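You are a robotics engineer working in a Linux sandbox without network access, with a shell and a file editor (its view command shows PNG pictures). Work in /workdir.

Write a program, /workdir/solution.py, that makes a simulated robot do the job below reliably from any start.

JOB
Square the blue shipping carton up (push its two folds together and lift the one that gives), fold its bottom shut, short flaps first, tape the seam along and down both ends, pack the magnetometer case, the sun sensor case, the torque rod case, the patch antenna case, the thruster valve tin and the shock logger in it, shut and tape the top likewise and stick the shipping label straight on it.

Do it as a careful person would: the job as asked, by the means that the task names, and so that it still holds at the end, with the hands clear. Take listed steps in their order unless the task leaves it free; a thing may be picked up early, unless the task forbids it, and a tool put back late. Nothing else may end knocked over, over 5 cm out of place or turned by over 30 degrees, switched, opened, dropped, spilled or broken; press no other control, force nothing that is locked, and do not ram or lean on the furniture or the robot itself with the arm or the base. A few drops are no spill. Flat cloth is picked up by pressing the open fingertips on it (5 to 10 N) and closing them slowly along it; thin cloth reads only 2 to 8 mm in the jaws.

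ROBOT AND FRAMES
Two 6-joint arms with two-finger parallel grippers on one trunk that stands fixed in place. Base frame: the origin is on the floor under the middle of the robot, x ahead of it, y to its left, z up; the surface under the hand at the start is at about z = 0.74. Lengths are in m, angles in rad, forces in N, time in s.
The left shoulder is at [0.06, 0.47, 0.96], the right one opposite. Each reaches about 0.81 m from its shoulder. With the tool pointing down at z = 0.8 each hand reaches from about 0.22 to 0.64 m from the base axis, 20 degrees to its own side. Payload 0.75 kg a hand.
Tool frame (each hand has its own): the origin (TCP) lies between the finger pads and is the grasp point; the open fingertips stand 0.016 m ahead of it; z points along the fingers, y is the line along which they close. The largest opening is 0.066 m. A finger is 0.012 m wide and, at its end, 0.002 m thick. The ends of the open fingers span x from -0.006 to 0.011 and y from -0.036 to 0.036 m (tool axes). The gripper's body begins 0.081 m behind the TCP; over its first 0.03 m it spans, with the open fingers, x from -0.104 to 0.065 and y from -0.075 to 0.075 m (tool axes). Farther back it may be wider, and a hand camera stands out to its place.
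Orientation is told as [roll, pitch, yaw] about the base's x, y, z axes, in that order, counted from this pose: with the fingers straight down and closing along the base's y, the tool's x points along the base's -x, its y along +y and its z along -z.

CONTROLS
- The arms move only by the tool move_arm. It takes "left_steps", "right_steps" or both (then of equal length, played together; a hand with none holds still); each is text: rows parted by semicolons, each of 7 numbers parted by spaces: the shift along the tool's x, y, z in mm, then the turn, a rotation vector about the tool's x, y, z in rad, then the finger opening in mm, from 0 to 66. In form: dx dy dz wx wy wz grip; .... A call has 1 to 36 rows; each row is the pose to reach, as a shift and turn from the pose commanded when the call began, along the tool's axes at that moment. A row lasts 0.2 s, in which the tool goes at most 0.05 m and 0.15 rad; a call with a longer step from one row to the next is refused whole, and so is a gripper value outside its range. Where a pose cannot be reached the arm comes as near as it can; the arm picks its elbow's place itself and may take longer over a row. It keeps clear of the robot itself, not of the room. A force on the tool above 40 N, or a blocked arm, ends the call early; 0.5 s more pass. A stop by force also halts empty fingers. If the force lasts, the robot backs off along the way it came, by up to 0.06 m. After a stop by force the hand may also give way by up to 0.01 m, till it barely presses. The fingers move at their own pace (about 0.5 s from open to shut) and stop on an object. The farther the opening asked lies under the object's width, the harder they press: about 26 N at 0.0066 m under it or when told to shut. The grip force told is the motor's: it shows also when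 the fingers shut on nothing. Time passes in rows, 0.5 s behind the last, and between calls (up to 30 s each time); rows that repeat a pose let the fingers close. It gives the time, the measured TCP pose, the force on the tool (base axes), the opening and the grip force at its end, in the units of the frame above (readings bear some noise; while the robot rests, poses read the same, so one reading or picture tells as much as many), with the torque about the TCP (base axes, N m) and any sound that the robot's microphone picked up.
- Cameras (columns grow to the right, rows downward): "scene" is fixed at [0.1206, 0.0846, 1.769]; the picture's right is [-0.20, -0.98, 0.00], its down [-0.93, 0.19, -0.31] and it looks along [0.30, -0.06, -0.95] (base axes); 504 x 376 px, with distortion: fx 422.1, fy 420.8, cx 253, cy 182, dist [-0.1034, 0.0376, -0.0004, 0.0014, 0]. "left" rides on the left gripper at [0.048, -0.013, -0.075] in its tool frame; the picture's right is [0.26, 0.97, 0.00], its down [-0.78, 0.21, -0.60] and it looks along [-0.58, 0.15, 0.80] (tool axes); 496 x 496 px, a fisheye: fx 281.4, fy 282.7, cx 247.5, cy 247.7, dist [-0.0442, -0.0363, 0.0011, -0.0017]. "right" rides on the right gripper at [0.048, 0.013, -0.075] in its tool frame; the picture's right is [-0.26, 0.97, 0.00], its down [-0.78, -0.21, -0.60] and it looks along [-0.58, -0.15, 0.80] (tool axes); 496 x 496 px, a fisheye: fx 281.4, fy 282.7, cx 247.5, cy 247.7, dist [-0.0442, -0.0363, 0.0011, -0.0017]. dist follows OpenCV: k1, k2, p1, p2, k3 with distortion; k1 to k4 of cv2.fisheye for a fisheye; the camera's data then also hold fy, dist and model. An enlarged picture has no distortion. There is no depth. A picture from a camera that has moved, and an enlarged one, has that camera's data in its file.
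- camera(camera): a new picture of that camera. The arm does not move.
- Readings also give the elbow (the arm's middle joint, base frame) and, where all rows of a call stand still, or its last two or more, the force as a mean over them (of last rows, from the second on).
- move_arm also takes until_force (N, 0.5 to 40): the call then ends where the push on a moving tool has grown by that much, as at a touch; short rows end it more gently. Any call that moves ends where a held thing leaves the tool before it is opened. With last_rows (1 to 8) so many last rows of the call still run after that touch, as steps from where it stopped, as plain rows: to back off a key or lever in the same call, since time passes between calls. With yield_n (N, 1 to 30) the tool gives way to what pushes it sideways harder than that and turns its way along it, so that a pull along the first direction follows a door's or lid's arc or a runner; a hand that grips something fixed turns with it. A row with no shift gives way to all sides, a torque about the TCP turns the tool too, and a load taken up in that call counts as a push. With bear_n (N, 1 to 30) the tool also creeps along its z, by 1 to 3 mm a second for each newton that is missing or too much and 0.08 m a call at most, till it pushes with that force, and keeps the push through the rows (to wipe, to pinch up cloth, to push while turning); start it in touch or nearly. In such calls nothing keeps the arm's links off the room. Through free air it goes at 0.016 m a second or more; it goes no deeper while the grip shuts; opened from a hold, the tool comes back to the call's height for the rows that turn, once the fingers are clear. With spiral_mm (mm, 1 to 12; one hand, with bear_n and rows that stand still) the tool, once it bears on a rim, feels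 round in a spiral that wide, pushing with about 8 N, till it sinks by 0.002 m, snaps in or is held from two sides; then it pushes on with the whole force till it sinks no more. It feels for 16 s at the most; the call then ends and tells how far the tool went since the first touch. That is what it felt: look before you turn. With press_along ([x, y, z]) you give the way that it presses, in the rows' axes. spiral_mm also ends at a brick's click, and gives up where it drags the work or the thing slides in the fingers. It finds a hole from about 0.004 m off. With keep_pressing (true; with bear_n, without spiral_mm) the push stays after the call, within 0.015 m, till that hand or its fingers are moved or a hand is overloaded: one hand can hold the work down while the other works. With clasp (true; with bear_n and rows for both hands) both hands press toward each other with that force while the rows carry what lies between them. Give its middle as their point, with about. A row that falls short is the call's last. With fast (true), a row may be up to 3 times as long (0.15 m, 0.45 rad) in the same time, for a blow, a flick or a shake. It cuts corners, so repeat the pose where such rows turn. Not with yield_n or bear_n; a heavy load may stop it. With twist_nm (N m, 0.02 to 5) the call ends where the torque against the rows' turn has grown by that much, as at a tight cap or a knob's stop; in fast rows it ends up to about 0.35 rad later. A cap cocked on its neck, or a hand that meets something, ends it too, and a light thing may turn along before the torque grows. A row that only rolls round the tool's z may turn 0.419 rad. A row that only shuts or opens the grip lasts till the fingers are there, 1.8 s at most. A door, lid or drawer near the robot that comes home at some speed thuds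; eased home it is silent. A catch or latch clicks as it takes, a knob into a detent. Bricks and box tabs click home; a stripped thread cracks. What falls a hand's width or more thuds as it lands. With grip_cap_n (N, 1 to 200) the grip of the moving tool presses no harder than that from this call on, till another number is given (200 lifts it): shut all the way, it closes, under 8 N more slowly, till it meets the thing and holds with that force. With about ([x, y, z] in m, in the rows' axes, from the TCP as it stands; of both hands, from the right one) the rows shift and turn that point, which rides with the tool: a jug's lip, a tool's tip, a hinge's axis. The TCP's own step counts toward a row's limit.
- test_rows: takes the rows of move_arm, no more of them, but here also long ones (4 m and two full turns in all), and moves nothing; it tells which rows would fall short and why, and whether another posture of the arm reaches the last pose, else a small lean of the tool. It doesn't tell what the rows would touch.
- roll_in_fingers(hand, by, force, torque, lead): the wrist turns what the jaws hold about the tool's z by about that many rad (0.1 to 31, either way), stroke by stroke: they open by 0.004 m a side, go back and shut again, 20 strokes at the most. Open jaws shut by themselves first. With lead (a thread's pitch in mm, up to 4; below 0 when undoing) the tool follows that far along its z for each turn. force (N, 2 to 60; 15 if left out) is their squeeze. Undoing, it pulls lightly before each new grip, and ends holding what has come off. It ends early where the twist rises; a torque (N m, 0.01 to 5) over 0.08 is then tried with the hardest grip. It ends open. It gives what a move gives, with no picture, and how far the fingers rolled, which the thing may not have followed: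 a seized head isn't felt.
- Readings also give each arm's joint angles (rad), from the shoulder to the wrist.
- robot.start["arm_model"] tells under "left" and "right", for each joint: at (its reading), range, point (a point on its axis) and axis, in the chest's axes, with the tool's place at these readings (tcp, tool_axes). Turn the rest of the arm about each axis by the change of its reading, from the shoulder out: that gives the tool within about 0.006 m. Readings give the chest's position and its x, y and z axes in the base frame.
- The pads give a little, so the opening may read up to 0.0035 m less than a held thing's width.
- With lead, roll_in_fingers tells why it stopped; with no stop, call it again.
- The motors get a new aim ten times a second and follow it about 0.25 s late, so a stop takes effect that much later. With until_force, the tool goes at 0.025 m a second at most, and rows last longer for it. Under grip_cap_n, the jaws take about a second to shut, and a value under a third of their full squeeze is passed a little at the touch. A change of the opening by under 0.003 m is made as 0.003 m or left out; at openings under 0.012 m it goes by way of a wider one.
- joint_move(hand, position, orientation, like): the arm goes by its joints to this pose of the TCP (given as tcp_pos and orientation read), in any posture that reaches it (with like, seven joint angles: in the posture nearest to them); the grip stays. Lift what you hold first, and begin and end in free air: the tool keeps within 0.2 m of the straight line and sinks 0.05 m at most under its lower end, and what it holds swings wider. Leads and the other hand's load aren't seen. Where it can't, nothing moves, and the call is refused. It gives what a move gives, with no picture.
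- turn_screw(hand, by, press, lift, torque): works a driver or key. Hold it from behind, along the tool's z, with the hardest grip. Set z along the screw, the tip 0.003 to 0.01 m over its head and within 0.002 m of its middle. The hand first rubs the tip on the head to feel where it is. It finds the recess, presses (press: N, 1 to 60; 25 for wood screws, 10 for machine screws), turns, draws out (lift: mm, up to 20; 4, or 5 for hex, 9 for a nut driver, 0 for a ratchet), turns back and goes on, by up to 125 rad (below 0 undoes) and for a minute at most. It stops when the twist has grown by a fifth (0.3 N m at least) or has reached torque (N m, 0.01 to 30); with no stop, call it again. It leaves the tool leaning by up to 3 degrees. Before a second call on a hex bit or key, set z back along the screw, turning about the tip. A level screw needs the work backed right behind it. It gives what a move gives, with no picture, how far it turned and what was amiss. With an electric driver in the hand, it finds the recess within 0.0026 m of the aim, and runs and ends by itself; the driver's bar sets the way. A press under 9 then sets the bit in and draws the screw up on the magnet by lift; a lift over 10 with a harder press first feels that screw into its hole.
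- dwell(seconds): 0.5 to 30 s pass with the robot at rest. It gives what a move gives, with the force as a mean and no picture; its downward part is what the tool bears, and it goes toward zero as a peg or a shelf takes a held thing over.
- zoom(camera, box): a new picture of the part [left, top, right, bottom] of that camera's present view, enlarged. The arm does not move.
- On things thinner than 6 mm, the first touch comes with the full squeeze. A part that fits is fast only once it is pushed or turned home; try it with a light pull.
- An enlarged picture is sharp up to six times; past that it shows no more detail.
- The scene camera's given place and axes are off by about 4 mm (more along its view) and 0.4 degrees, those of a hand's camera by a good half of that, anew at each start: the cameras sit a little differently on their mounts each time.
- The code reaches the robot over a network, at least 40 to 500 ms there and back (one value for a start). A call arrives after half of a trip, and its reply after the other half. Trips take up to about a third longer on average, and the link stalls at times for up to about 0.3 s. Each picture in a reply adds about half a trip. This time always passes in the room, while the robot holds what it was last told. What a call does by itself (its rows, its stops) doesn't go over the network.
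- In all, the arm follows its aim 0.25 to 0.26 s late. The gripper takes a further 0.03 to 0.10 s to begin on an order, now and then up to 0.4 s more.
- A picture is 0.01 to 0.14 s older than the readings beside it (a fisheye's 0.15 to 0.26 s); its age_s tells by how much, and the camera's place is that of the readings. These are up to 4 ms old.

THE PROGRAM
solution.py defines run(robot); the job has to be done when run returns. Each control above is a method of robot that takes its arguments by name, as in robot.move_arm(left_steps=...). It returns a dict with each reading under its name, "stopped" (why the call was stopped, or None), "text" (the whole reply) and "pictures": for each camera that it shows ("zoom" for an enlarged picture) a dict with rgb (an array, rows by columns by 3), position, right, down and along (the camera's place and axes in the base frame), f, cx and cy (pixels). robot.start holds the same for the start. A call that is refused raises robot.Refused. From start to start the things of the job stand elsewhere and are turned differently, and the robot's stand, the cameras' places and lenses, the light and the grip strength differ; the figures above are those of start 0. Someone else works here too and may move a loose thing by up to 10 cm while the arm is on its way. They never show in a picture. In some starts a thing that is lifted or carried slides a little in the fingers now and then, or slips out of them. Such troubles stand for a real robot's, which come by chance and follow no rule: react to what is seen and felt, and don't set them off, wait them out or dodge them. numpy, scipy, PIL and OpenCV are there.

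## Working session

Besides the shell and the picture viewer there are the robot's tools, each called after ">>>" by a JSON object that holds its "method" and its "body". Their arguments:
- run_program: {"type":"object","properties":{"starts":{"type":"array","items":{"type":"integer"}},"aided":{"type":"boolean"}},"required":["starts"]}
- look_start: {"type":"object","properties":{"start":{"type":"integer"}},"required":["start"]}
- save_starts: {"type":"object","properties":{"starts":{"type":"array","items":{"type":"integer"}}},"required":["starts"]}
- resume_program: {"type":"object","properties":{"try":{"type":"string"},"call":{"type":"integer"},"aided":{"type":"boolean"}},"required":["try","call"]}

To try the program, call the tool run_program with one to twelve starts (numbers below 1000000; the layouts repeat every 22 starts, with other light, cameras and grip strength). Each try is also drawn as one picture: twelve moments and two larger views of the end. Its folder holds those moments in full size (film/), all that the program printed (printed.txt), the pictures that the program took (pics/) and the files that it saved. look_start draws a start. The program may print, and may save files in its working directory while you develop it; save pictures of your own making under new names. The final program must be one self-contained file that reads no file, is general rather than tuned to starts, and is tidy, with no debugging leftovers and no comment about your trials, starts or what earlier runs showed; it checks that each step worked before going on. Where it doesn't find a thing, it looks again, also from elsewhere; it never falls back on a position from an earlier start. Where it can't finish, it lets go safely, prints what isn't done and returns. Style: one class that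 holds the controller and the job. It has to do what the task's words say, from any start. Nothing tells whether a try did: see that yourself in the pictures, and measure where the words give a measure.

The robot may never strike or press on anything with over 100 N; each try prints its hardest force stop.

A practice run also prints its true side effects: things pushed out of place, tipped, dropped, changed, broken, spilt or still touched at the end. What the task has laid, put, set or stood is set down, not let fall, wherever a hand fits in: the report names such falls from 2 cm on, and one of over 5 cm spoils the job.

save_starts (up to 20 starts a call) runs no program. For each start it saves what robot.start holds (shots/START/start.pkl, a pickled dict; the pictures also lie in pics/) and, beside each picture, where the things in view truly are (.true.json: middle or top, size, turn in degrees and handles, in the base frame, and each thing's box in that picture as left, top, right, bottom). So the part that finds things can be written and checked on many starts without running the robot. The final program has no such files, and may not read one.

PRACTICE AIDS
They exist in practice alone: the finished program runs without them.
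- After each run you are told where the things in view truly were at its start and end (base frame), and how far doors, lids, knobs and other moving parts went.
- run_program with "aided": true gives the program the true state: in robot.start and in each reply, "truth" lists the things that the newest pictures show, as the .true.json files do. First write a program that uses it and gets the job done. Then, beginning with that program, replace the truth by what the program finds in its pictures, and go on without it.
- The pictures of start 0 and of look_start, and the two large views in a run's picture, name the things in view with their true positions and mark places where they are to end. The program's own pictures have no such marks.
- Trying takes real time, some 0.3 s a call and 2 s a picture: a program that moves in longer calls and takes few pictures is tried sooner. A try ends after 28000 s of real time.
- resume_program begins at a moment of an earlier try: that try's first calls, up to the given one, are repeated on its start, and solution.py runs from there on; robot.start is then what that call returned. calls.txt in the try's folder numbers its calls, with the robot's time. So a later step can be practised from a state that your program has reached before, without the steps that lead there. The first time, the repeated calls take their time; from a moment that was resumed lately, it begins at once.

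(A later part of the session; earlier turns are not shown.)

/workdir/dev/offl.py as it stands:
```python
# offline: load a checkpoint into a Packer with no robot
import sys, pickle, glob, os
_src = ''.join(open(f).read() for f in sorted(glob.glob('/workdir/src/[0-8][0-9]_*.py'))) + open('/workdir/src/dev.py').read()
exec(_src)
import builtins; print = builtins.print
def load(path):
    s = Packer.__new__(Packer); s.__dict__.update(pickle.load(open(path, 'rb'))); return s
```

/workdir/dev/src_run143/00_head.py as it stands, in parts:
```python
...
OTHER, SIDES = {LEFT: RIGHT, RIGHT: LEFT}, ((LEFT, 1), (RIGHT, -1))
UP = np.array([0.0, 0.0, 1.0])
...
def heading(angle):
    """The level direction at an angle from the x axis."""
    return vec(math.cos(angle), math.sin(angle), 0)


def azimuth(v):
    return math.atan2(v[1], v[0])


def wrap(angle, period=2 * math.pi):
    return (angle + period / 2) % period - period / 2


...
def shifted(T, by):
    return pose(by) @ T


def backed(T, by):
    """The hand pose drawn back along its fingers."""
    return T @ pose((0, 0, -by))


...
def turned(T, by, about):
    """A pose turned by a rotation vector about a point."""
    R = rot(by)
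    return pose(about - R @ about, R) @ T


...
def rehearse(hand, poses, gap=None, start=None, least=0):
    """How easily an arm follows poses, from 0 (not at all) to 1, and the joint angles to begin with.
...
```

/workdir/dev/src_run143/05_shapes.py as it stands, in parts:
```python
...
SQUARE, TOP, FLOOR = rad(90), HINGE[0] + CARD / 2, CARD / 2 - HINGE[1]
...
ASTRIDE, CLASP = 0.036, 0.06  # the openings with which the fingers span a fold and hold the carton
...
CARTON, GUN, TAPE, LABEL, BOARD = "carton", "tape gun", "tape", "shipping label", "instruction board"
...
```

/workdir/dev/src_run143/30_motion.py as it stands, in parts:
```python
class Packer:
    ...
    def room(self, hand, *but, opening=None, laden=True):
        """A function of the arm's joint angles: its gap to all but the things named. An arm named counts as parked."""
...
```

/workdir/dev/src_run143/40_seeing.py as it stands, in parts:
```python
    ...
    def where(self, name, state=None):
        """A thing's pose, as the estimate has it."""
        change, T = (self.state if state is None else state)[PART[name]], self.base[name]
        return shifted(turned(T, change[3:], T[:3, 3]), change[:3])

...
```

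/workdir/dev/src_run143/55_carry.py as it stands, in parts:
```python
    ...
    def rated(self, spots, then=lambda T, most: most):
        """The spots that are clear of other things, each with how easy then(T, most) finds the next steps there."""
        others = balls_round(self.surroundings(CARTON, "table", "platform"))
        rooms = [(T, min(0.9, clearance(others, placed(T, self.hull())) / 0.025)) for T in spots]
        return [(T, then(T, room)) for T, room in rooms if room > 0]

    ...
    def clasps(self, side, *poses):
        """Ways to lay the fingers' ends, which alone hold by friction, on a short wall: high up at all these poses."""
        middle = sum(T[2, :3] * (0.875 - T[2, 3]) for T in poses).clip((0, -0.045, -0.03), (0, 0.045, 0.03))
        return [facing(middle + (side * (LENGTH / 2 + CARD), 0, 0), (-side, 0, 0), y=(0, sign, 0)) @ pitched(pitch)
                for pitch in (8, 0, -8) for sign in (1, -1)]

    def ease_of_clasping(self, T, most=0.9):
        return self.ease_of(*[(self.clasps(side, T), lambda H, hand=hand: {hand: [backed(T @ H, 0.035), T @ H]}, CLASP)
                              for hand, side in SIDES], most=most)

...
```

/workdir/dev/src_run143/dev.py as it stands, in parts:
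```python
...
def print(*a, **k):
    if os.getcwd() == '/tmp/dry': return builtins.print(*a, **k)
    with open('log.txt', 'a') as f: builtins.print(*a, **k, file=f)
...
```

```bash
cd /workdir; cat > /tmp/t.py <<'E'
exec(open('/workdir/dev/offl.py').read())
s=load('runs/144_start161/s4.pkl')
print(s.edge)
for n in s.base: print(n, np.round(s.where(n)[:3,3],3), round(math.degrees(azimuth(s.where(n)[:3,0]))))
T=s.where(CARTON)
print(s.ease_of_clasping(T))
for hand, side in SIDES:
    gap=s.room(hand,*HANDS,CARTON,opening=CLASP)
    for H in s.clasps(side,T):
        P=[backed(T @ H, 0.035), T @ H]
        e,q=rehearse(hand,P,gap); e2,q2=rehearse(hand,P)
        print('   ',hand, np.round(P[1][:3,3],3), round(e,2), round(e2,2), None if q2 is None else np.round(q2,1))
off = wrap(SQUARE - azimuth(T[:3, 0]))
spots = [shifted(turned(T, UP * off * share, T[:3, 3]), heading(SQUARE - off + off * share / 2) * by)
                 for by in (0, 0.04, -0.04, 0.08, -0.08, 0.12, -0.12) for share in (1, 0.5, 0)]
for T,e in s.rated(spots, s.ease_of_clasping): print(np.round(T[:3,3],3), round(math.degrees(azimuth(T[:3,0]))), round(e,2))
E
python3 /tmp/t.py; cat src/50_square.py; sed -n 1,200p src/05_shapes.py
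```

```text
0.2560000000000001
instruction board [0.723 0.019 0.742] 3
magnetometer case [0.317 0.265 0.754] 15
sun sensor case [0.56  0.354 0.753] 93
torque rod case [0.563 0.221 0.754] 80
patch antenna case [0.654 0.177 0.751] 141
thruster valve tin [0.363 0.472 0.756] 0
shock logger [0.296 0.359 0.75 ] 61
tape gun [ 0.455 -0.348  0.769] 26
shipping label [ 0.683 -0.313  0.815] -11
carton [0.446 0.008 0.825] 93
0.30766192507551254
    left [0.438 0.132 0.87 ] 0.97 0.97 [-0.2  0.8  1.8 -1.7  1.5  1. ]
    left [0.438 0.132 0.87 ] 0.98 0.98 [-0.3  0.7  2.1  1.1 -1.4  1.3]
    left [0.438 0.132 0.87 ] 0.97 0.97 [-0.2  0.7  2.  -1.8  1.4  1.1]
    left [0.438 0.132 0.87 ] 0.98 0.98 [-0.2  0.7  2.   1.3 -1.4  1.1]
    left [0.438 0.132 0.87 ] 0.97 0.97 [-0.3  0.7  2.1  1.1 -1.4 -1.9]
    left [0.438 0.132 0.87 ] 0.98 0.98 [-0.2  0.8  1.8  1.5 -1.5  1. ]
    right [ 0.453 -0.115  0.87 ] 0.31 0.98 [ 0.3  0.8  1.9 -1.3 -1.4 -1.1]
    right [ 0.453 -0.115  0.87 ] 0.17 0.97 [ 0.2  0.9  1.6  1.6  1.5 -0.9]
    right [ 0.453 -0.115  0.87 ] 0.12 0.98 [ 0.3  0.8  1.8 -1.4 -1.5 -1. ]
    right [ 0.453 -0.115  0.87 ] 0.12 0.97 [ 0.3  0.8  1.8  1.7  1.5 -1. ]
    right [ 0.453 -0.115  0.87 ] 0.17 0.96 [ 0.2  0.9  1.6 -1.5 -1.5 -0.9]
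    right [ 0.453 -0.115  0.87 ] 0.31 0.97 [ 0.3  0.8  1.9  1.9  1.4 -1.1]
[0.446 0.008 0.825] 90 0.72
[0.446 0.008 0.825] 92 0.48
[0.446 0.008 0.825] 93 0.31
[ 0.447 -0.032  0.825] 90 0
[ 0.447 -0.032  0.825] 92 0
[ 0.448 -0.032  0.825] 93 0
[ 0.448 -0.072  0.825] 90 0
[ 0.449 -0.072  0.825] 92 0
[ 0.45  -0.072  0.825] 93 0
[ 0.449 -0.112  0.825] 90 0
[ 0.451 -0.112  0.825] 92 0
[ 0.453 -0.111  0.825] 93 0

    # ------------------------------------------------------------ squaring up

    def shear(self):
        """The angle between the carton's walls: 0 when it is flat."""
        return self.state[PART[FOLDS]][0]

    def lying(self):
        """Of the carton on its side: the middle of the wall on the table, and the way along it to the left."""
        T = self.where(CARTON)
        return vec(*(T[:2, 3] + T[:2, 0] * WIDTH / 2 * math.cos(self.shear())), TABLE), T[:3, 0]

    def sheared(self, degrees, drift=0):
        """The pose and the folds' angles of the carton on its side, opened by so much and pushed to the right."""
        foot, u = self.lying()
        middle = foot + UP * CARD - u * drift + WIDTH / 2 * (UP * math.sin(rad(degrees)) - u * math.cos(rad(degrees)))
        return facing(middle, np.cross(UP, u), x=u), (degrees, 0, 0, 0, 0)

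    def see_lying(self):
        """Measure where the carton lies and how far it has opened. Near square, only a side view tells that."""
        self.see_guesses([self.sheared(degrees) for degrees in (math.degrees(self.shear()), 60, 40, 20, 2, 90)], LYING)
        if self.shear() > rad(75) and self.look_from_above(LEFT, self.where(CARTON)[:3, 3], 0.3, (0.7, -0.4)):
            self.expect_carton(*self.sheared(math.degrees(self.shear())), LYING)
            self.see(CARTON, LEFT, 0.03)
            self.park(LEFT)

    def square_up(self):
        """Open the flat carton. It gives only to a push at the height of its creases, so a few heights are tried."""
        self.see_lying()
        for heights in ((0, 0), (-0.001, -0.0015), (0.001, 0.0015), (-0.001, 0.0015), (0.001, -0.0015)) * 2:
            for _ in range(3):
                if self.shear() > rad(12) or self.room_to_open(self.where(CARTON)) or not self.slide_flat():
                    break
            if self.shear() < rad(12):
                self.lift_fold(heights)
            if self.shear() > rad(12):
                self.overbend()
            if self.shear() > rad(84):
                return
        raise Failed("the carton doesn't stay square")

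    def room_to_open(self, T):
        """Tells whether the flat carton, at a pose, would be clear of the robot's stand and have its folds in reach."""
        actual = self.where(CARTON)
        self.expect(CARTON, T)
        try:
            return corners(self.boxes(CARTON))[..., 0].min() > 0.18 and self.to_folds((0, 0)) and self.to_folds()
        except Failed:
            return False
        finally:
            self.expect(CARTON, actual)

    def slide_flat(self):
        """Slide the flat carton by the fingertips to a place where it can be opened. Tells whether there is one."""
        T, boxes = self.where(CARTON), self.boxes(CARTON)
        others = balls_round(self.surroundings(CARTON, "table", "platform"))
        spots = [facing((x, y, T[2, 3]), (-1, 0, 0), x=(0, 1, 0))
                 for x in (0.36, 0.39, 0.34, 0.43) for y in (-0.07, -0.03, -0.11, 0.01, -0.15)]
        clear = (spot for spot in spots
                 if all(clearance(others, placed(blend(T, spot, t) @ inverse(T), boxes)) > 0 for t in (0.5, 0.75, 1)))
        goal, paths = next(filter(self.room_to_open, clear), None), {}

        def path(hand, along, across, tilt):
            start = self.where(CARTON)
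            tip = vec(*apply(start, (along, 0, across))[:2], TABLE + 0.024)
            H = pointing(tip, unit((tip - SHOULDER[hand]) * (1, 1, 0)), tilt, x=-UP)
            on = [blend(start, goal, t) @ inverse(start) @ H for t in np.linspace(0, 1, 5)]
            return [shifted(on[0], UP * 0.05), *on, shifted(on[-1], UP * 0.05)]

        def plan():
            goals = {}
            for hand, side in SIDES:
                choices = itertools.product((0.1 * side, 0.15 * side), (0, -0.04, 0.04, 0.09), (25, 40, 10))
                paths[hand], q = self.easiest("slide the flat carton", [path(hand, *choice) for choice in choices],
                                              lambda poses: {hand: poses}, CARTON, "table", opening=0.03, most=0.7)
                goals[hand] = q[hand], 0.03
            return goals

        if goal is None:
            return False
        self.approach(CARTON, plan)
        self.move({hand: paths[hand][1] for hand in HANDS}, 0.06)
        depths = self.lower_onto({hand: paths[hand][1] for hand in HANDS}, np.arange(0.004, 0.035, 0.003))
        self.move({hand: [shifted(H, -UP * depths[hand]) for H in paths[hand][2:-1]] for hand in HANDS}, 0.03)
        self.move({hand: shifted(self.at(hand), UP * 0.06) for hand in HANDS}, 0.06)
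        self.park(*HANDS)
        self.see_guesses([(blend(T, goal, t), (2, 0, 0, 0, 0)) for t in (1, 0.7, 0.3, 0)], LYING)
        return True

    def lower_onto(self, poses, depths):
        """Lower hands step by step below some poses, each till it bears on something. Gives how far they went."""
        free, gone = {hand: self.reading[hand + "_force"][2] for hand in poses}, {}
        for depth in depths:
            high = [hand for hand in poses if self.reading[hand + "_force"][2] < free[hand] + 10]
            if high:
                gone.update(dict.fromkeys(high, depth))
                self.move({hand: shifted(poses[hand], -UP * depth) for hand in high}, 0.012, rest=1)
        return gone

    def at_fold(self, hand, angle, out=0.0, up=0.0):
        """A hand at its fold when the carton is sheared to so many degrees.

        The left fingers prop their fold, and in the end push the carton along. Of the right ones the lower is at
        the crease, or, with some depth, behind the wall while the upper is on the top.
        """
        (foot, u), (along, tilt, skew, drift, height, depth) = self.lying(), self.stance[hand]
        foot = foot + np.cross(UP, u) * along - u * np.interp(angle, (64, 80), (0, drift)) + UP * (height + up)
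        skewed = rot(UP * rad(np.interp(angle, (50, 80), (skew, skew / 2 * (hand == LEFT))))) @ u
        if hand == LEFT:
            tip = foot + u * (LENGTH / 2 + 0.004 + out) + UP * np.interp(angle, (54, 64), (0.0025, 0.012))
            return pointing(tip, -skewed, np.interp(angle, (70, 88), (tilt, 44 + abs(skew) / 10)), y=skewed)
        tilt = np.interp(angle, (30, 70, 100, 135), (tilt, 32, 32, 24))
        slant = max(rad(angle), SQUARE - rad(tilt))
        wall = WIDTH * (UP * math.sin(rad(angle)) - u * math.cos(rad(angle)))
        behind = depth * (ASTRIDE * math.sin(rad(tilt)) / math.sin(slant) - CARD)
        tip = foot - u * (LENGTH / 2 + 0.003 + out) + UP * CARD + wall
        tip += behind * (u * math.cos(slant) - UP * math.sin(slant))
        return pointing(tip, skewed, tilt, y=skewed) @ pose((0, ASTRIDE / 2, 0))

    def to_folds(self, heights=None):
        """Each hand's joint angles and opening beside its fold, held so that it can follow that fold.

        With heights it is to lift the fold, and without to bend the carton past square.
        """
        start, goals = math.degrees(self.shear()), {}
        drifts = [0] if heights else np.clip(self.lying()[0][1] + 0.04, 0.04, 0.11) + vec(0, 0.04, -0.04)

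        def sweep(choice):
            self.stance[hand] = choice
            return {hand: [self.at_fold(hand, start, 0.012, 0.05), self.at_fold(hand, start, 0.012)]
                    + [self.at_fold(hand, angle) for angle in np.linspace(start, end, 13)]
                    + [self.at_fold(hand, end, 0.06, 0.1)]}

        ends, depth = ((66, 75), 0) if heights else ((88, 135), 1)
        for hand, height, end, opening in zip(HANDS, heights or (0, 0), ends, (0, ASTRIDE)):
            choices = [(along, tilt, skew, drift, height, depth)
                       for tilt in (28, 20) for skew in (0, -25, 25, -45, 45)
                       for drift in (drifts if hand == LEFT else self.stance[LEFT][3:4])
                       for along in (0, 0.035, -0.035)]
            self.stance[hand], q = self.easiest("reach the folds", choices, sweep, CARTON, "table", opening=opening)
            goals[hand] = q[hand], opening
        return goals

    def bend(self, angles, share=1.0, hands=HANDS, speed=0.06, rest=0):
        """Follow the folds through some angles, pushing with a share of the force that this takes."""
        paths, u = {hand: [] for hand in hands}, self.lying()[1]
        for angle in angles:
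            inward = np.interp(angle, (12, 26, 60, 80, 88, 105, 135), (19, 15, 8, 8, 18, 16, 10))
            onward = np.interp(angle, (2, 90, 135), (0, 6.5, 9))
            force = share * rot(np.cross(UP, u) * rad(angle)) @ (u * inward + UP * onward)
            for hand in hands:
                push = force if hand == RIGHT else -u * (force @ u)
                paths[hand].append(self.pressing(hand, self.at_fold(hand, angle), push))
        return self.move(paths, speed, rest)

    def leave_folds(self, degrees, *hands):
        """Draw hands back from the carton, which is then sheared by about so much."""
        u = self.lying()[1]
        self.move({hand: [shifted(self.at(hand), u * (out if hand == LEFT else -out) + UP * up)
                          for out, up in ((0.008, 0.004), (0.05, 0.08))] for hand in hands}, 0.08)
        self.expect_carton(*self.sheared(degrees, self.stance[RIGHT][3]), LYING)
        self.stance[RIGHT] = self.stance[RIGHT][:3] + (0,) + self.stance[RIGHT][4:]
        self.park(*hands)

    def free_fingers(self):
        """Draw the hands off the flat carton. If it comes with one of them, the other holds it down meanwhile."""
        for _ in range(3):
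            foot, u = self.lying()
            self.move({hand: self.at_fold(hand, 0, 0.03, 0.002) for hand in HANDS}, 0.03)
            self.loosen(CARTON)
            self.see(CARTON, SCENE, 0.04)
            came = (self.lying()[0] - foot) @ u
            if abs(came) < 0.012:
                return
            hand = RIGHT if came > 0 else LEFT
            over = [self.at_fold(hand, 0, out, 0.03) for out in (0.03, -0.15)]
            self.move({hand: over + [self.pressing(hand, self.at_fold(hand, 0, -0.15, 0.004), -UP * 15)]}, 0.05)
            self.move({OTHER[hand]: self.at_fold(OTHER[hand], 0, 0.02, 0.002)}, 0.02, rest=2)
            self.move({hand: over[::-1]}, 0.06)

    def lift_fold(self, heights):
        """Push the two folds together and lift the right one; push harder if the whole carton rises with it."""
        def span():
            return math.dist(self.at(LEFT)[:3, 3], apply(self.at(RIGHT), (0, -ASTRIDE / 2, 0)))

        self.approach(CARTON, lambda: self.to_folds(heights))
        start = math.degrees(self.shear())
        self.move({hand: [self.at_fold(hand, start, 0.01, 0.05), self.at_fold(hand, 1, 0.01, 0.003)]
                   for hand in HANDS}, 0.08)
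        self.lower_onto({hand: self.at_fold(hand, 0, 0.01) for hand in HANDS}, (0.002, 0.004, 0.006))
        for hand in HANDS:
            self.touches_table(hand)
        gives = (self.move({hand: [self.at_fold(hand, start, out) for out in (0.01, 0)] for hand in HANDS}, 0.02)
                 and self.bend([start], speed=0.03) and span() > LENGTH + WIDTH - 0.015)
        if gives:
            before = span()
            gives = self.bend(np.linspace(start, 26, 7)[1:], speed=0.04)
            if gives and before - span() < 0.005:
                gives = self.bend([26], 1.5, speed=0.02, rest=3)
            gives = gives and 0.005 < before - span() < 0.028
            if gives and self.bend(range(30, 76, 5), rest=15):
                self.bend((68, 60, 52, 44), 0.2)
            else:
                self.bend(np.linspace(26, start, 5), 0.6)
        if not gives:
            self.free_fingers()
        self.leave_folds(25 if gives else start, *HANDS)
        self.see_lying()

    def overbend(self):
        """Bend the carton far past square, as it springs back by some 50 degrees."""
        self.approach(CARTON, self.to_folds)
        start = math.degrees(self.shear()) - 2
        self.move({hand: [self.at_fold(hand, start, 0.012, up) for up in (0.05, 0)] for hand in HANDS}, 0.06)
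        if self.bend([start], 0.5) and self.bend(np.linspace(start + 4, 88, 14)):
            self.leave_folds(88, LEFT)
            if self.bend(range(92, 138, 4), 1, [RIGHT], rest=20):
                self.bend(range(132, 95, -6), 0.6, [RIGHT])
                self.bend((92, 86), 0.1, [RIGHT])
            self.leave_folds(90, RIGHT)
        else:
            self.leave_folds(start, *HANDS)
        self.see_lying()


# ---------------------------------------------------------------- shapes
# The robot is a set of balls (x, y, z, radius). A thing is a set of boxes, each its middle and three half edges.

CORNERS = np.array([(x, y, z) for x in (-1, 1) for y in (-1, 1) for z in (-1, 1)])
EDGES = np.array([(a, b) for a in range(8) for b in range(a) if a ^ b in (1, 2, 4)])


def beads(*capsules):
    """Balls strung closely along capsules that are given as (from, to, radius)."""
    return np.array([[*p, r] for a, b, r in capsules
                     for p in np.linspace(a, b, 1 + math.ceil(math.dist(a, b) / max(r, 0.012)))])


def box(middle, size):
    return np.array([[middle, *np.diag(size) / 2]], float)


def placed(T, boxes):
    return np.concatenate([apply(T, boxes[:, :1]), boxes[:, 1:] @ T[:3, :3].T], axis=1)


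def grown(boxes, by):
    return np.concatenate([boxes[:, :1], boxes[:, 1:] + unit(boxes[:, 1:]) * by], axis=1)


def drum(middle, radius, height, sides=24):
    """An upright cylinder, as boxes that cross in its axis."""
    slat = box((0, 0, 0), (2 * radius * math.cos(math.pi / sides / 2), 2 * math.pi * radius / sides, height))
    return np.vstack([placed(upright(middle, 2 * math.pi * k / sides), slat) for k in range(sides // 2)])


def corners(boxes):
    return boxes[:, :1] + CORNERS @ boxes[:, 1:]


def resting_on(T, like):
    """A pose at the place and the turn on the level of one pose, and at the height and the tilt of another."""
    turn = T[:3, :3] @ like[:3, :3].T
    yaw = math.atan2(turn[1, 0] - turn[0, 1], turn[0, 0] + turn[1, 1])
    return pose((*T[:2, 3], like[2, 3]), rot(UP * yaw) @ like[:3, :3])


def balls_round(boxes, radius=0.012):
    """Balls along the edges of boxes."""
    return beads(*[(a, b, radius) for a, b in corners(boxes)[:, EDGES].reshape(-1, 2, 3)]) * (1, 1, 1, 0.3)


def clearance(balls, boxes):
    """The least gap between some balls and some boxes."""
    half = np.linalg.norm(boxes[:, 1:], axis=2)
    axes = boxes[:, 1:] / half[..., None]
    local = (balls[:, :3] @ axes.reshape(-1, 3).T).reshape(len(balls), -1, 3) - (axes * boxes[:, :1]).sum(2)
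    return (np.linalg.norm(np.maximum(np.abs(local) - half, 0), axis=2) - balls[:, 3:]).min()


FINGER = beads(*[((0, 0.001, -0.006), (side * 0.013, 0.009, -0.045), 0.007) for side in (-1, 1)],
               *[((side * 0.017, 0.013, -0.064), (side * 0.01, 0.012, -0.085), 0.012) for side in (-1, 1)])
RAIL = corners(box((0, 0, -0.107), (0.035, 0.148, 0.021)))[0]
PALM = np.vstack([np.c_[RAIL, [0.001] * 8],
                  beads(*[((x, -0.063, -0.107), (x, 0.063, -0.107), 0.012) for x in (-0.007, 0.007)],
                        ((0, 0, -0.135), (0, 0, -0.2), 0.037), ((-0.04, 0, -0.145), (-0.084, 0, -0.13), 0.029),
                        ((0.055, -0.016, -0.102), (0.055, 0.016, -0.102), 0.014))])


def finger_balls(opening):
    finger = FINGER + (0, opening / 2, 0, 0)
    return np.vstack([finger, finger * (1, -1, 1, 1)])


def arm_balls(hand, q, opening, *held):
    """The fingers, the rest of the gripper, what it holds, and the arm."""
    T, (shoulder, _, elbow, wrist, _, _), _ = chain(hand, q)
    near = np.vstack([finger_balls(opening), PALM, *held])
    links = np.vstack([np.linspace(shoulder, elbow, 7), np.linspace(elbow, wrist, 9)])
    return np.vstack([np.c_[apply(T, near[:, :3]), near[:, 3]], np.c_[links, [0.06] * 8 + [0.04] * 8]])


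# The carton's frame lies in its middle, x along its length and z toward the flaps that are worked on. Its sides are
# counted from the long one at -y, anticlockwise. Flaps are at 0 when straight and at 90 degrees when shut.
CARD, LENGTH, WIDTH, FLAP = 0.0035, 0.24, 0.17, 0.0855
HINGE, NOTCH = (0.0505, 0.047), (0.0024, 0.004)  # of long and short flaps: their creases' height, the cut at each end
SQUARE, TOP, FLOOR = rad(90), HINGE[0] + CARD / 2, CARD / 2 - HINGE[1]
UPPER_FLAPS = slice(1, None, 3)
ASTRIDE, CLASP = 0.036, 0.06  # the openings with which the fingers span a fold and hold the carton

# Places (x, y, yaw) to choose from for the carton: across between the hands, and aslant for the tape gun's stroke.
ACROSS = [(x, y, yaw) for x, yaw in ((0, 90), (0.03, 90), (0, 105), (0, 75), (0.07, 90))
          for y in (0, -0.04, 0.04, -0.08, -0.12, -0.16)]
ASLANT = [(x, y, yaw)
          for x, yaw in ((0, 145), (0, 135), (0.03, 135), (0.03, 145), (-0.025, 145), (0.03, 125), (0.06, 130))
          for y in (-0.1, -0.13, -0.07, -0.16, -0.19)]


def carton_boxes(shear, upper, lower):
    """Each side's wall, upper and lower flap, for the angle between the walls and the angles of the flaps."""
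    side = WIDTH * heading(shear)
    nooks = np.array([vec(x * LENGTH, 0, 0) + y * side for x, y in ((-1, -1), (1, -1), (1, 1), (-1, 1))]) / 2
    boxes = []
    for i, (a, b) in enumerate(zip(nooks, np.roll(nooks, -1, 0))):
        along = unit(b - a)
        out = vec(along[1], -along[0], 0)
        middle = (a + b + out * CARD) / 2
        boxes.append([middle, (b - a) / 2 + along * 0.001, UP * HINGE[i % 2], out * CARD / 2])
        for z, angle in ((UP, upper[i]), (-UP, lower)):
            flap = (z * math.cos(angle) - out * math.sin(angle)) * FLAP / 2
            boxes.append([middle + z * HINGE[i % 2] + flap, (b - a) / 2 - along * NOTCH[i % 2], flap,
                          (out * math.cos(angle) + z * math.sin(angle)) * CARD / 2])
    return np.array(boxes)


CARTON, GUN, TAPE, LABEL, BOARD = "carton", "tape gun", "tape", "shipping label", "instruction board"
ITEMS = {"magnetometer case": (0.075, 0.05, 0.028), "sun sensor case": (0.07, 0.045, 0.026),
         "torque rod case": (0.1, 0.028, 0.028), "patch antenna case": (0.055, 0.052, 0.022),
         "thruster valve tin": (0.048, 0.048, 0.032), "shock logger": (0.06, 0.036, 0.02)}
MAGNETOMETER, SUN_SENSOR, ROD, ANTENNA, TIN, LOGGER = ITEMS
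SLOTS = {MAGNETOMETER: (-0.074, -0.036), SUN_SENSOR: (0.007, -0.036), ANTENNA: (0.079, -0.036),
         ROD: (-0.062, 0.028), TIN: (0.02, 0.033), LOGGER: (0.081, 0.03)}  # their places on the carton's floor
PITCHES = (0, -12, 12, -24, 24, -36, -45)  # the hand's leans, in degrees, with which they may be taken
LABEL_SIZE = (0.114, 0.076, 0.0004)
DROOP = 14  # the degrees by which the label, held by one end, hangs below the line of the fingers

# The two drawings of the finished carton at the foot of the instruction board, by which that board is found.
BOARD_FIGURES = np.vstack([box((0, -0.1, 0.045), (0.0004, 0.095, 0.069)),
                           [[(0, 0.101, 0.0495), (0, 0.0313, 0.0117), (0, 0, 0.0145), (0, 0.0163, -0.012)]]])

# The tape gun's frame has x from its handle to its roller, and z up while it lies right side up.
ROLL, ROLLER, NOSE = vec(0.037, 0.01, 0), vec(0.141, -0.049, 0), vec(0.145, -0.05, -0.029)
HANDLE_END = vec(-0.085, -0.0175, 0)
GUN_PITCH, DANGLING = 50, 114  # the degrees by which it dips when held for taping, and when hung by its handle's end
STEEP = 70  # the steepest that it is tipped onto its nose
GUN_GRASP = facing((-0.046, -0.0175, -0.01), -UP, x=(1, 0, 0))
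GUN_HOLD = turned(GUN_GRASP, (0, -rad(GUN_PITCH), 0), backed(GUN_GRASP, TIP)[:3, 3])

# Each thing's boxes, those of them whose outline is looked for, and the height of its middle over the table.
SHAPES = {name: box((0, 0, 0), size) for name, size in ITEMS.items()}
SHAPES[TIN] = drum((0, 0, 0), ITEMS[TIN][0] / 2, ITEMS[TIN][2])
SHAPES[LABEL] = box((0, 0, 0), LABEL_SIZE)
SHAPES[BOARD] = placed(pitched(29), box((0.05, 0, 0.15), (0.1, 0.42, 0.305)))
SHAPES[GUN] = np.vstack([box((-0.0866, -0.017, 0.001), (0.13, 0.0185, 0.03)), drum(ROLL, 0.053, 0.0535),
                         drum(ROLLER, 0.0115, 0.0565, 8),
                         placed(upright((0.092, 0.016, 0), rad(-61)), box((0, 0, 0), (0.078, 0.001, 0.053))),
                         placed(upright((0.13, -0.029, 0), rad(-29)), box((0, 0, 0), (0.045, 0.001, 0.053)))])
OUTLINES = {**SHAPES, **{name: box((0, 0, 0), np.subtract(size, 0.0016)) for name, size in ITEMS.items()},
            TIN: drum((0, 0, ITEMS[TIN][2] / 2 - 0.0005), ITEMS[TIN][0] / 2, 0.001),
            BOARD: placed(pitched(29), BOARD_FIGURES)}
HEIGHTS = {GUN: 0.029, LABEL: 0.075, BOARD: 0.002, **{name: size[2] / 2 for name, size in ITEMS.items()}}

# The label's feeder, in the label's frame; the robot's own stand; the corners of the part of the table to search.
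FEEDER = box((0.028, 0, -0.039), (0.125, 0.125, 0.074))
PLATFORM = np.vstack([box((-0.12, 0, 0.533), (0.6, 1.4, 0.6)), box((-0.27, 0, 1.3), (0.16, 0.16, 1))])
WORKTOP = ((0.2, -0.72), (0.85, 0.72))


def ways_to_lie(name):
    """The poses in which a thing that falls may come to rest on the table."""
    turns = {GUN: [pitched(-21.6) @ rolled(-90), pitched(-6.7) @ rolled(90), pitched(-3.6) @ rolled(180)], TIN: []}
    turns = [pose(), *turns.get(name, [rolled(90), pitched(90)])]
    return [shifted(T, UP * (TABLE - corners(placed(T, SHAPES[name]))[..., 2].min())) for T in turns]
```

```bash
cd /workdir/src; cat dev.py tr.py drop.py; sed -n 520,530p ../runs/144_start158/calls.txt | cut -c1-150
```

```text
import pickle, time
from PIL import Image
np.set_printoptions(precision=3, suppress=True, linewidth=200)
import builtins, os
def print(*a, **k):
    if os.getcwd() == '/tmp/dry': return builtins.print(*a, **k)
    with open('log.txt', 'a') as f: builtins.print(*a, **k, file=f)
NAMES = {'blue shipping carton': CARTON, 'red tape gun': GUN}
class Dev(Packer):
    def __init__(s, robot, resumed=False):
        s.n = 0; s.truth = {}; s.views = []; s.note(robot.start)
        if resumed: s.robot = robot; s.reading = robot.start
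        else: super().__init__(robot)
    def note(s, r):
        for t in r.get('truth', []) or []: s.truth[NAMES.get(t['name'], t['name'].replace('blue shipping carton ', ''))] = t
    def call(s, control, **k):
        s.n += 1; r = super().call(control, **k); s.note(r)
        if 'heard' in r.get('text', ''): print('      <%d %s>' % (s.n, r.get('heard')))
        if 'out of reach' in r.get('text', ''): print('SHORT', s.n, [l for l in r['text'].split('\n') if 'out of reach' in l])
        if r.get('stopped'): s.show('STOP ' + str(r['stopped'])[:100])
        return r
    def show(s, tag=''):
        o = f"[{s.n}] t={s.reading['time']:.0f} {tag}"
        for h in HANDS:
            o += f" | {h[0]} {s.at(h)[:3,3]} e{np.round(s.lag(h)*1000).astype(int)} F{np.round(s.reading[h+'_force']).astype(int)} g{s.gap(h)*1000:.1f}" + (f"/{s.reading[h+'_grip_force']:.0f}" if s.reading[h+'_grip_force'] > 2 else '')
        print(o)
    def save(s, name):
        pickle.dump({k: v for k, v in s.__dict__.items() if k not in ('robot', 'reading', 'views')}, open(name + '.pkl', 'wb')); print('checkpoint', name, 'call', s.n)
    def checkpoint(s, name): s.last = np.r_[s.reading['time'], s.reading['left_tcp_pos'], s.reading['right_tcp_pos']]; s.save(name)
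    def restore(s, path):
        f = Packer.__new__(Packer); f.hold_still = lambda h: None
        try: Packer.__init__(f, s.robot)
        except Exception: pass
        del f.hold_still; s.__dict__.update(f.__dict__); s.__dict__.update(pickle.load(open(path, "rb")))
    def view(s, camera, points=None, margin=0.03):
        v = super().view(camera, points, margin); v['n'] = s.n; s.views.append(v); return v
    def drawn(s, name, view, state):
        v = dict(view, pose=s.true_camera(view, state)[0]); im = v['rgb'].copy(); im[v['hidden'] > 0] += np.uint8([25, 0, 0]) * (im[v['hidden'] > 0] < 200)
        b = s.boxes(name, state, True); e, sh, _ = rim(v, b)
        for u in project(v, rim_points(b, e, sh)): cv2.circle(im, tuple(np.round(u * 8).astype(int).tolist()), 8, (0, 255, 0), -1, shift=3)
        return im
    def fit(s, name, view, reach, *a):
        r = super().fit(name, view, reach, *a); T = s.where(name, r[1])
        if getattr(s, 'quiet', 0): return r
        Image.fromarray(s.drawn(name, view, r[1])).save(f"f{view['n']:04d}_{name.split()[0]}.png")
        print(f"  [{view['n']}] fit {name.split()[0]} {view['camera']} {r[0]:.2f} {T[:3,3]} {math.degrees(azimuth(T[:3,0])):.1f}", np.round(np.degrees(r[1][PART[FOLDS]])) if name == CARTON else '', np.round(np.degrees(r[1][PART['zero', view['camera']]] + r[1][PART['play', view['camera']]]), 1) if view['camera'] in HANDS else '')
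        return r
    def shot(s, name, cam=SCENE, p=None, r=0.22):
        v = s.view(cam, p, r)
        if name: Image.fromarray(v['rgb']).save(name + '.png')
        return v
    def told(s, tag=''):
        c = s.truth.get(CARTON); g = s.truth.get(GUN)
        print(tag, 'truth', c and (c['centre'], c['yaw'], c['tilt']), ' '.join(''.join(w[0] for w in k.split()) + f"={v['now']:.0f}" for k, v in s.truth.items() if 'now' in v), *(('gun', g['centre'], g['yaw'], g['tilt']) if g and getattr(s, 'gunlog', 0) else ()))
    def rep(s, name=None, p=(0.38, -0.02, 0.9), r=0.22): s.show(); s.shot(name, SCENE, p, r); s.told(name or '')
    def move(s, paths, speed=0.15, rest=0, **o):
        r = super().move(paths, speed, rest, **o); s.show('mv'); return r
    def easiest(s, what, *a, **k):
        r = super().easiest(what, *a, **k); print('  easiest', what, r[0], {h: np.round(q, 1) for h, q in r[1].items()}); return r
import traceback, re, glob, json
def stages(robot, *steps, load=None):
    s = Dev(robot, bool(load))
    if load:
        st = re.search(r'start(\d+)', os.environ.get('DRY', '') or os.getcwd()); st = st and st.group(1)
        for f in sorted(glob.glob(f'/workdir/runs/*/{load}.pkl'))[::-1]:
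            d = pickle.load(open(f, 'rb'))
            if os.environ.get('DRY') and f'start{st}/' in f or not os.environ.get('DRY') and np.allclose(d['last'][1:], np.r_[robot.start['left_tcp_pos'], robot.start['right_tcp_pos']], atol=0.002) and abs(d['last'][0] - robot.start['time']) < 31: s.restore(f); print('from', f); break
        else: raise SystemExit('no checkpoint')
        if os.environ.get('DRY'): s.call('dwell', seconds=0.5)
    try:
        for i, step in enumerate(steps):
            print('==', getattr(step, '__name__', step)); s.whys = 0 if i == len(steps) - 1 - int(os.environ.get('BACK', 0)) or not os.environ.get('DRY') else 99
            if isinstance(step, str) and step[0] == '>': s.last = np.r_[s.reading['time'], s.reading['left_tcp_pos'], s.reading['right_tcp_pos']]; s.save(step[1:])
            elif isinstance(step, str): getattr(s, step)(); s.told()
            else: step(s); s.told()
    except Exception: print(traceback.format_exc()[-900:])
    s.show('end'); return s
def why(s, hand, poses, *but, opening=None):
    o = []
    for q in postures(hand, poses[0]):
        w = dict(room=9, reach=9, bend=9, gap=(9, ''))
        for i, T in enumerate(poses):
            q = solve(hand, T, q)
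            if q is None: w['lost'] = i; break
            b = arm_balls(hand, q, s.grip[hand] if opening is None else opening, *s.held[hand])
            g = min([(round(clearance(b, x), 3), n[:6], i) for n, x in {**s.fixtures, **{n: s.boxes(n) for n in s.base}}.items() if n not in but])
            w.update(room=round(min(w['room'], joint_room(q)), 2), reach=round(min(w['reach'], spare_reach(hand, T)), 3), bend=round(min(w['bend'], abs(q[4])), 2), gap=min(w['gap'], g))
        o.append(str(w).replace('np.float64', ''))
    return ' || '.join(o)
def brief(c): return [brief(v) for v in c] if isinstance(c, tuple) else c if isinstance(c, str) else 'T' if np.ndim(c) > 1 else np.round(c, 3).tolist()
def easiest_dev(s, what, choices, paths, *but, **k):
    choices = list(choices)
    try: r = Packer.easiest(s, what, choices, paths, *but, **k)
    except Failed:
        if k.get('least') or not what and not os.environ.get('THEN') or os.environ.get('WHAT', '') not in what: raise
        s.whys = getattr(s, 'whys', 0) + 1
        for c in choices[::1 + len(choices) // int(os.environ.get('WHY', 4))] * (s.whys <= int(os.environ.get('WHYS', 0 if os.environ.get('DRY') else 2))):
            for h, p in paths(c).items(): print('   why', brief(c), h, why(s, h, p, *but, opening=k.get('opening')))
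        raise
    if not what: return r
    e = {h: round(rehearse(h, p, s.room(h, *HANDS, *but, opening=k.get('opening'), laden=k.get('laden', True)), r[1][h])[0], 2) for h, p in paths(r[0]).items()}
    s.lines = getattr(s, 'lines', {}); s.lines[what, tuple(r[1])] = ('  easiest', what, brief(r[0]), {h[0]: (float(e[h]), np.round(q, 1).tolist()) for h, q in r[1].items()}); return r
Dev.easiest = easiest_dev

def travel_dev(s, *a, **k):
    for l in getattr(s, 'lines', {}).values(): print(*l)
    s.lines = {}; return Packer.travel(s, *a, **k)
Dev.travel = travel_dev

def upper_side_dev(s, T):
    r = Packer.upper_side(s, T); view = s.views[-1]
    middle = upright((*placed(T, s.hull())[0, 0, :2], TABLE + 0.18), azimuth(T[:3, 0]))
    top = apply(middle, level_grid((-0.09, -0.066), (0.09, 0.066), 0.003, 0))
    print('  UPPER', r, 'expected', round(T[2, 2]), [round(float(sample(likeness(name, view), project(view, top)).mean()), 3) for name in (TAPE, LABEL)])
    return r
Dev.upper_side = upper_side_dev

def looks_like_dev(s, name, points, camera=SCENE, margin=0.03):
    r = Packer.looks_like(s, name, points, camera, margin)
    if name != TAPE and not os.environ.get('DRY'):
        v = s.views[-1]; im = v['rgb'].copy(); like = likeness(name, v)
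        for u in project(v, points): cv2.circle(im, tuple(np.round(u * 8).astype(int).tolist()), 8, (0, 255, 0), -1, shift=3)
        Image.fromarray(np.hstack([im, np.uint8(np.dstack([like * 255] * 3))])).save(f"k{s.n:04d}_{name.split()[0]}.png"); print('  LIKE', s.n, name, camera, '%.2f' % r.mean())
    return r
Dev.looks_like = looks_like_dev

def slide_flat_dev(s): print('NOTE slide_flat', s.where(CARTON)[:2, 3]); r = Packer.slide_flat(s); print('NOTE to', s.where(CARTON)[:2, 3]); return r
Dev.slide_flat = slide_flat_dev

def see_held_dev(s, name, *a):
    r = Packer.see_held(s, name, *a)
    if name == LABEL and r: L = inverse(s.label_spot()) @ s.at(RIGHT) @ inverse(s.holds[LABEL]); print('LINE', round(math.degrees(azimuth(L[:3, 1]) - SQUARE), 1), L[:3, 3])
    return r
Dev.see_held = see_held_dev

def find_edge_dev(s):
    r = Packer.find_edge(s); print('EDGE', round(r, 3), s.views[-1]['camera']); Image.fromarray(s.views[-1]['rgb']).save('edge.png')
    if globals().get('BOTH_EDGES'):
        for camera in HANDS:
            s.look_from_above(camera, vec(0.34, 0.8 * SHOULDER[camera][1], TABLE), 0.25); view = s.view(camera, EDGE_STRIP[::20, ::20])
            view['hidden'] = view['hidden'] | silhouette(view, s.boxes(CARTON)); print('EDGE', camera, table_edge(view), (~out_of_sight(view, project(view, EDGE_STRIP)).any(1)).sum()); Image.fromarray(view['rgb']).save(f'edge_{camera}.png'); s.park(camera)
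    return r
Dev.find_edge = find_edge_dev
def traced(fn, p=(0.4, -0.05, 0.85), split=0):
    def go(s):
        s.quiet = 0; m = s.move
        def mv(paths, *a, **k):
            n = max(len(v) if isinstance(v, list) else 0 for v in paths.values())
            for i in range(0, n, split) if split and n > split else [None]:
                r = m(paths if i is None else {h: v[i:i + split] for h, v in paths.items()}, *a, **k)
                s.shot(f'm{s.n:03d}' if getattr(s, 'pics', 0) else None, SCENE, p, 0.25); s.told('     ')
                if not r: break
            return r
        s.move = mv
        try: fn(s)
        finally: del s.move
    go.__name__ = getattr(fn, '__name__', 'go')
    return go
def q(s): s.quiet = 1
def pics(s): s.pics = 1
def run(robot):
    def go(s):
        s.survey(); s.calibrate(); s.gunlog = 1; s.told('first')
        s.lower_flaps = SQUARE; s.expect_carton(s.spots([(0, -0.1, 145)])[0], [90] * 5)
        k = int(abs(robot.start['left_tcp_pos'][0]) * 1e4); swing, move = s.swing, s.move; st = {}
        def dropping(paths, *a, **kw):
            s.move = move; p = paths[RIGHT][:st['at']]
            if p: move({RIGHT: p}, *a, **kw)
            s.set_grip({RIGHT: 0.034}); s.set_grip({RIGHT: 0})
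        def sw(goal):
            if st['n'] == st['which']: s.move = dropping
            st['n'] += 1; swing(goal)
        s.swing = sw; cl = s.clear_hands
        def clear():
            cl(); s.shot('g%03d' % s.n, SCENE, (0.42, -0.42, 0.76), 0.25); s.told('cleared')
        s.clear_hands = clear
        for r in range(3):
            k = k * 7 + 3; st.update(n=0, which=k % 2, at=2 + (k // 2) % 6); print('PLAN', st)
            a, b = s.attempt(s.take_gun), s.attempt(s.return_gun); print('RESULT', a, b); s.attempt(s.clear_hands)
            if not b: break
    stages(robot, go)
520 1293.6 s zoom
521 1301.9 s move_arm
522 1306.8 s move_arm
523 1307.6 s joint_move
524 1308.4 s joint_move
525 1309.6 s move_arm
526 1311.8 s move_arm
527 1318.7 s move_arm
528 1318.8 s zoom
529 1321.2 s zoom
530 1321.5 s zoom
```

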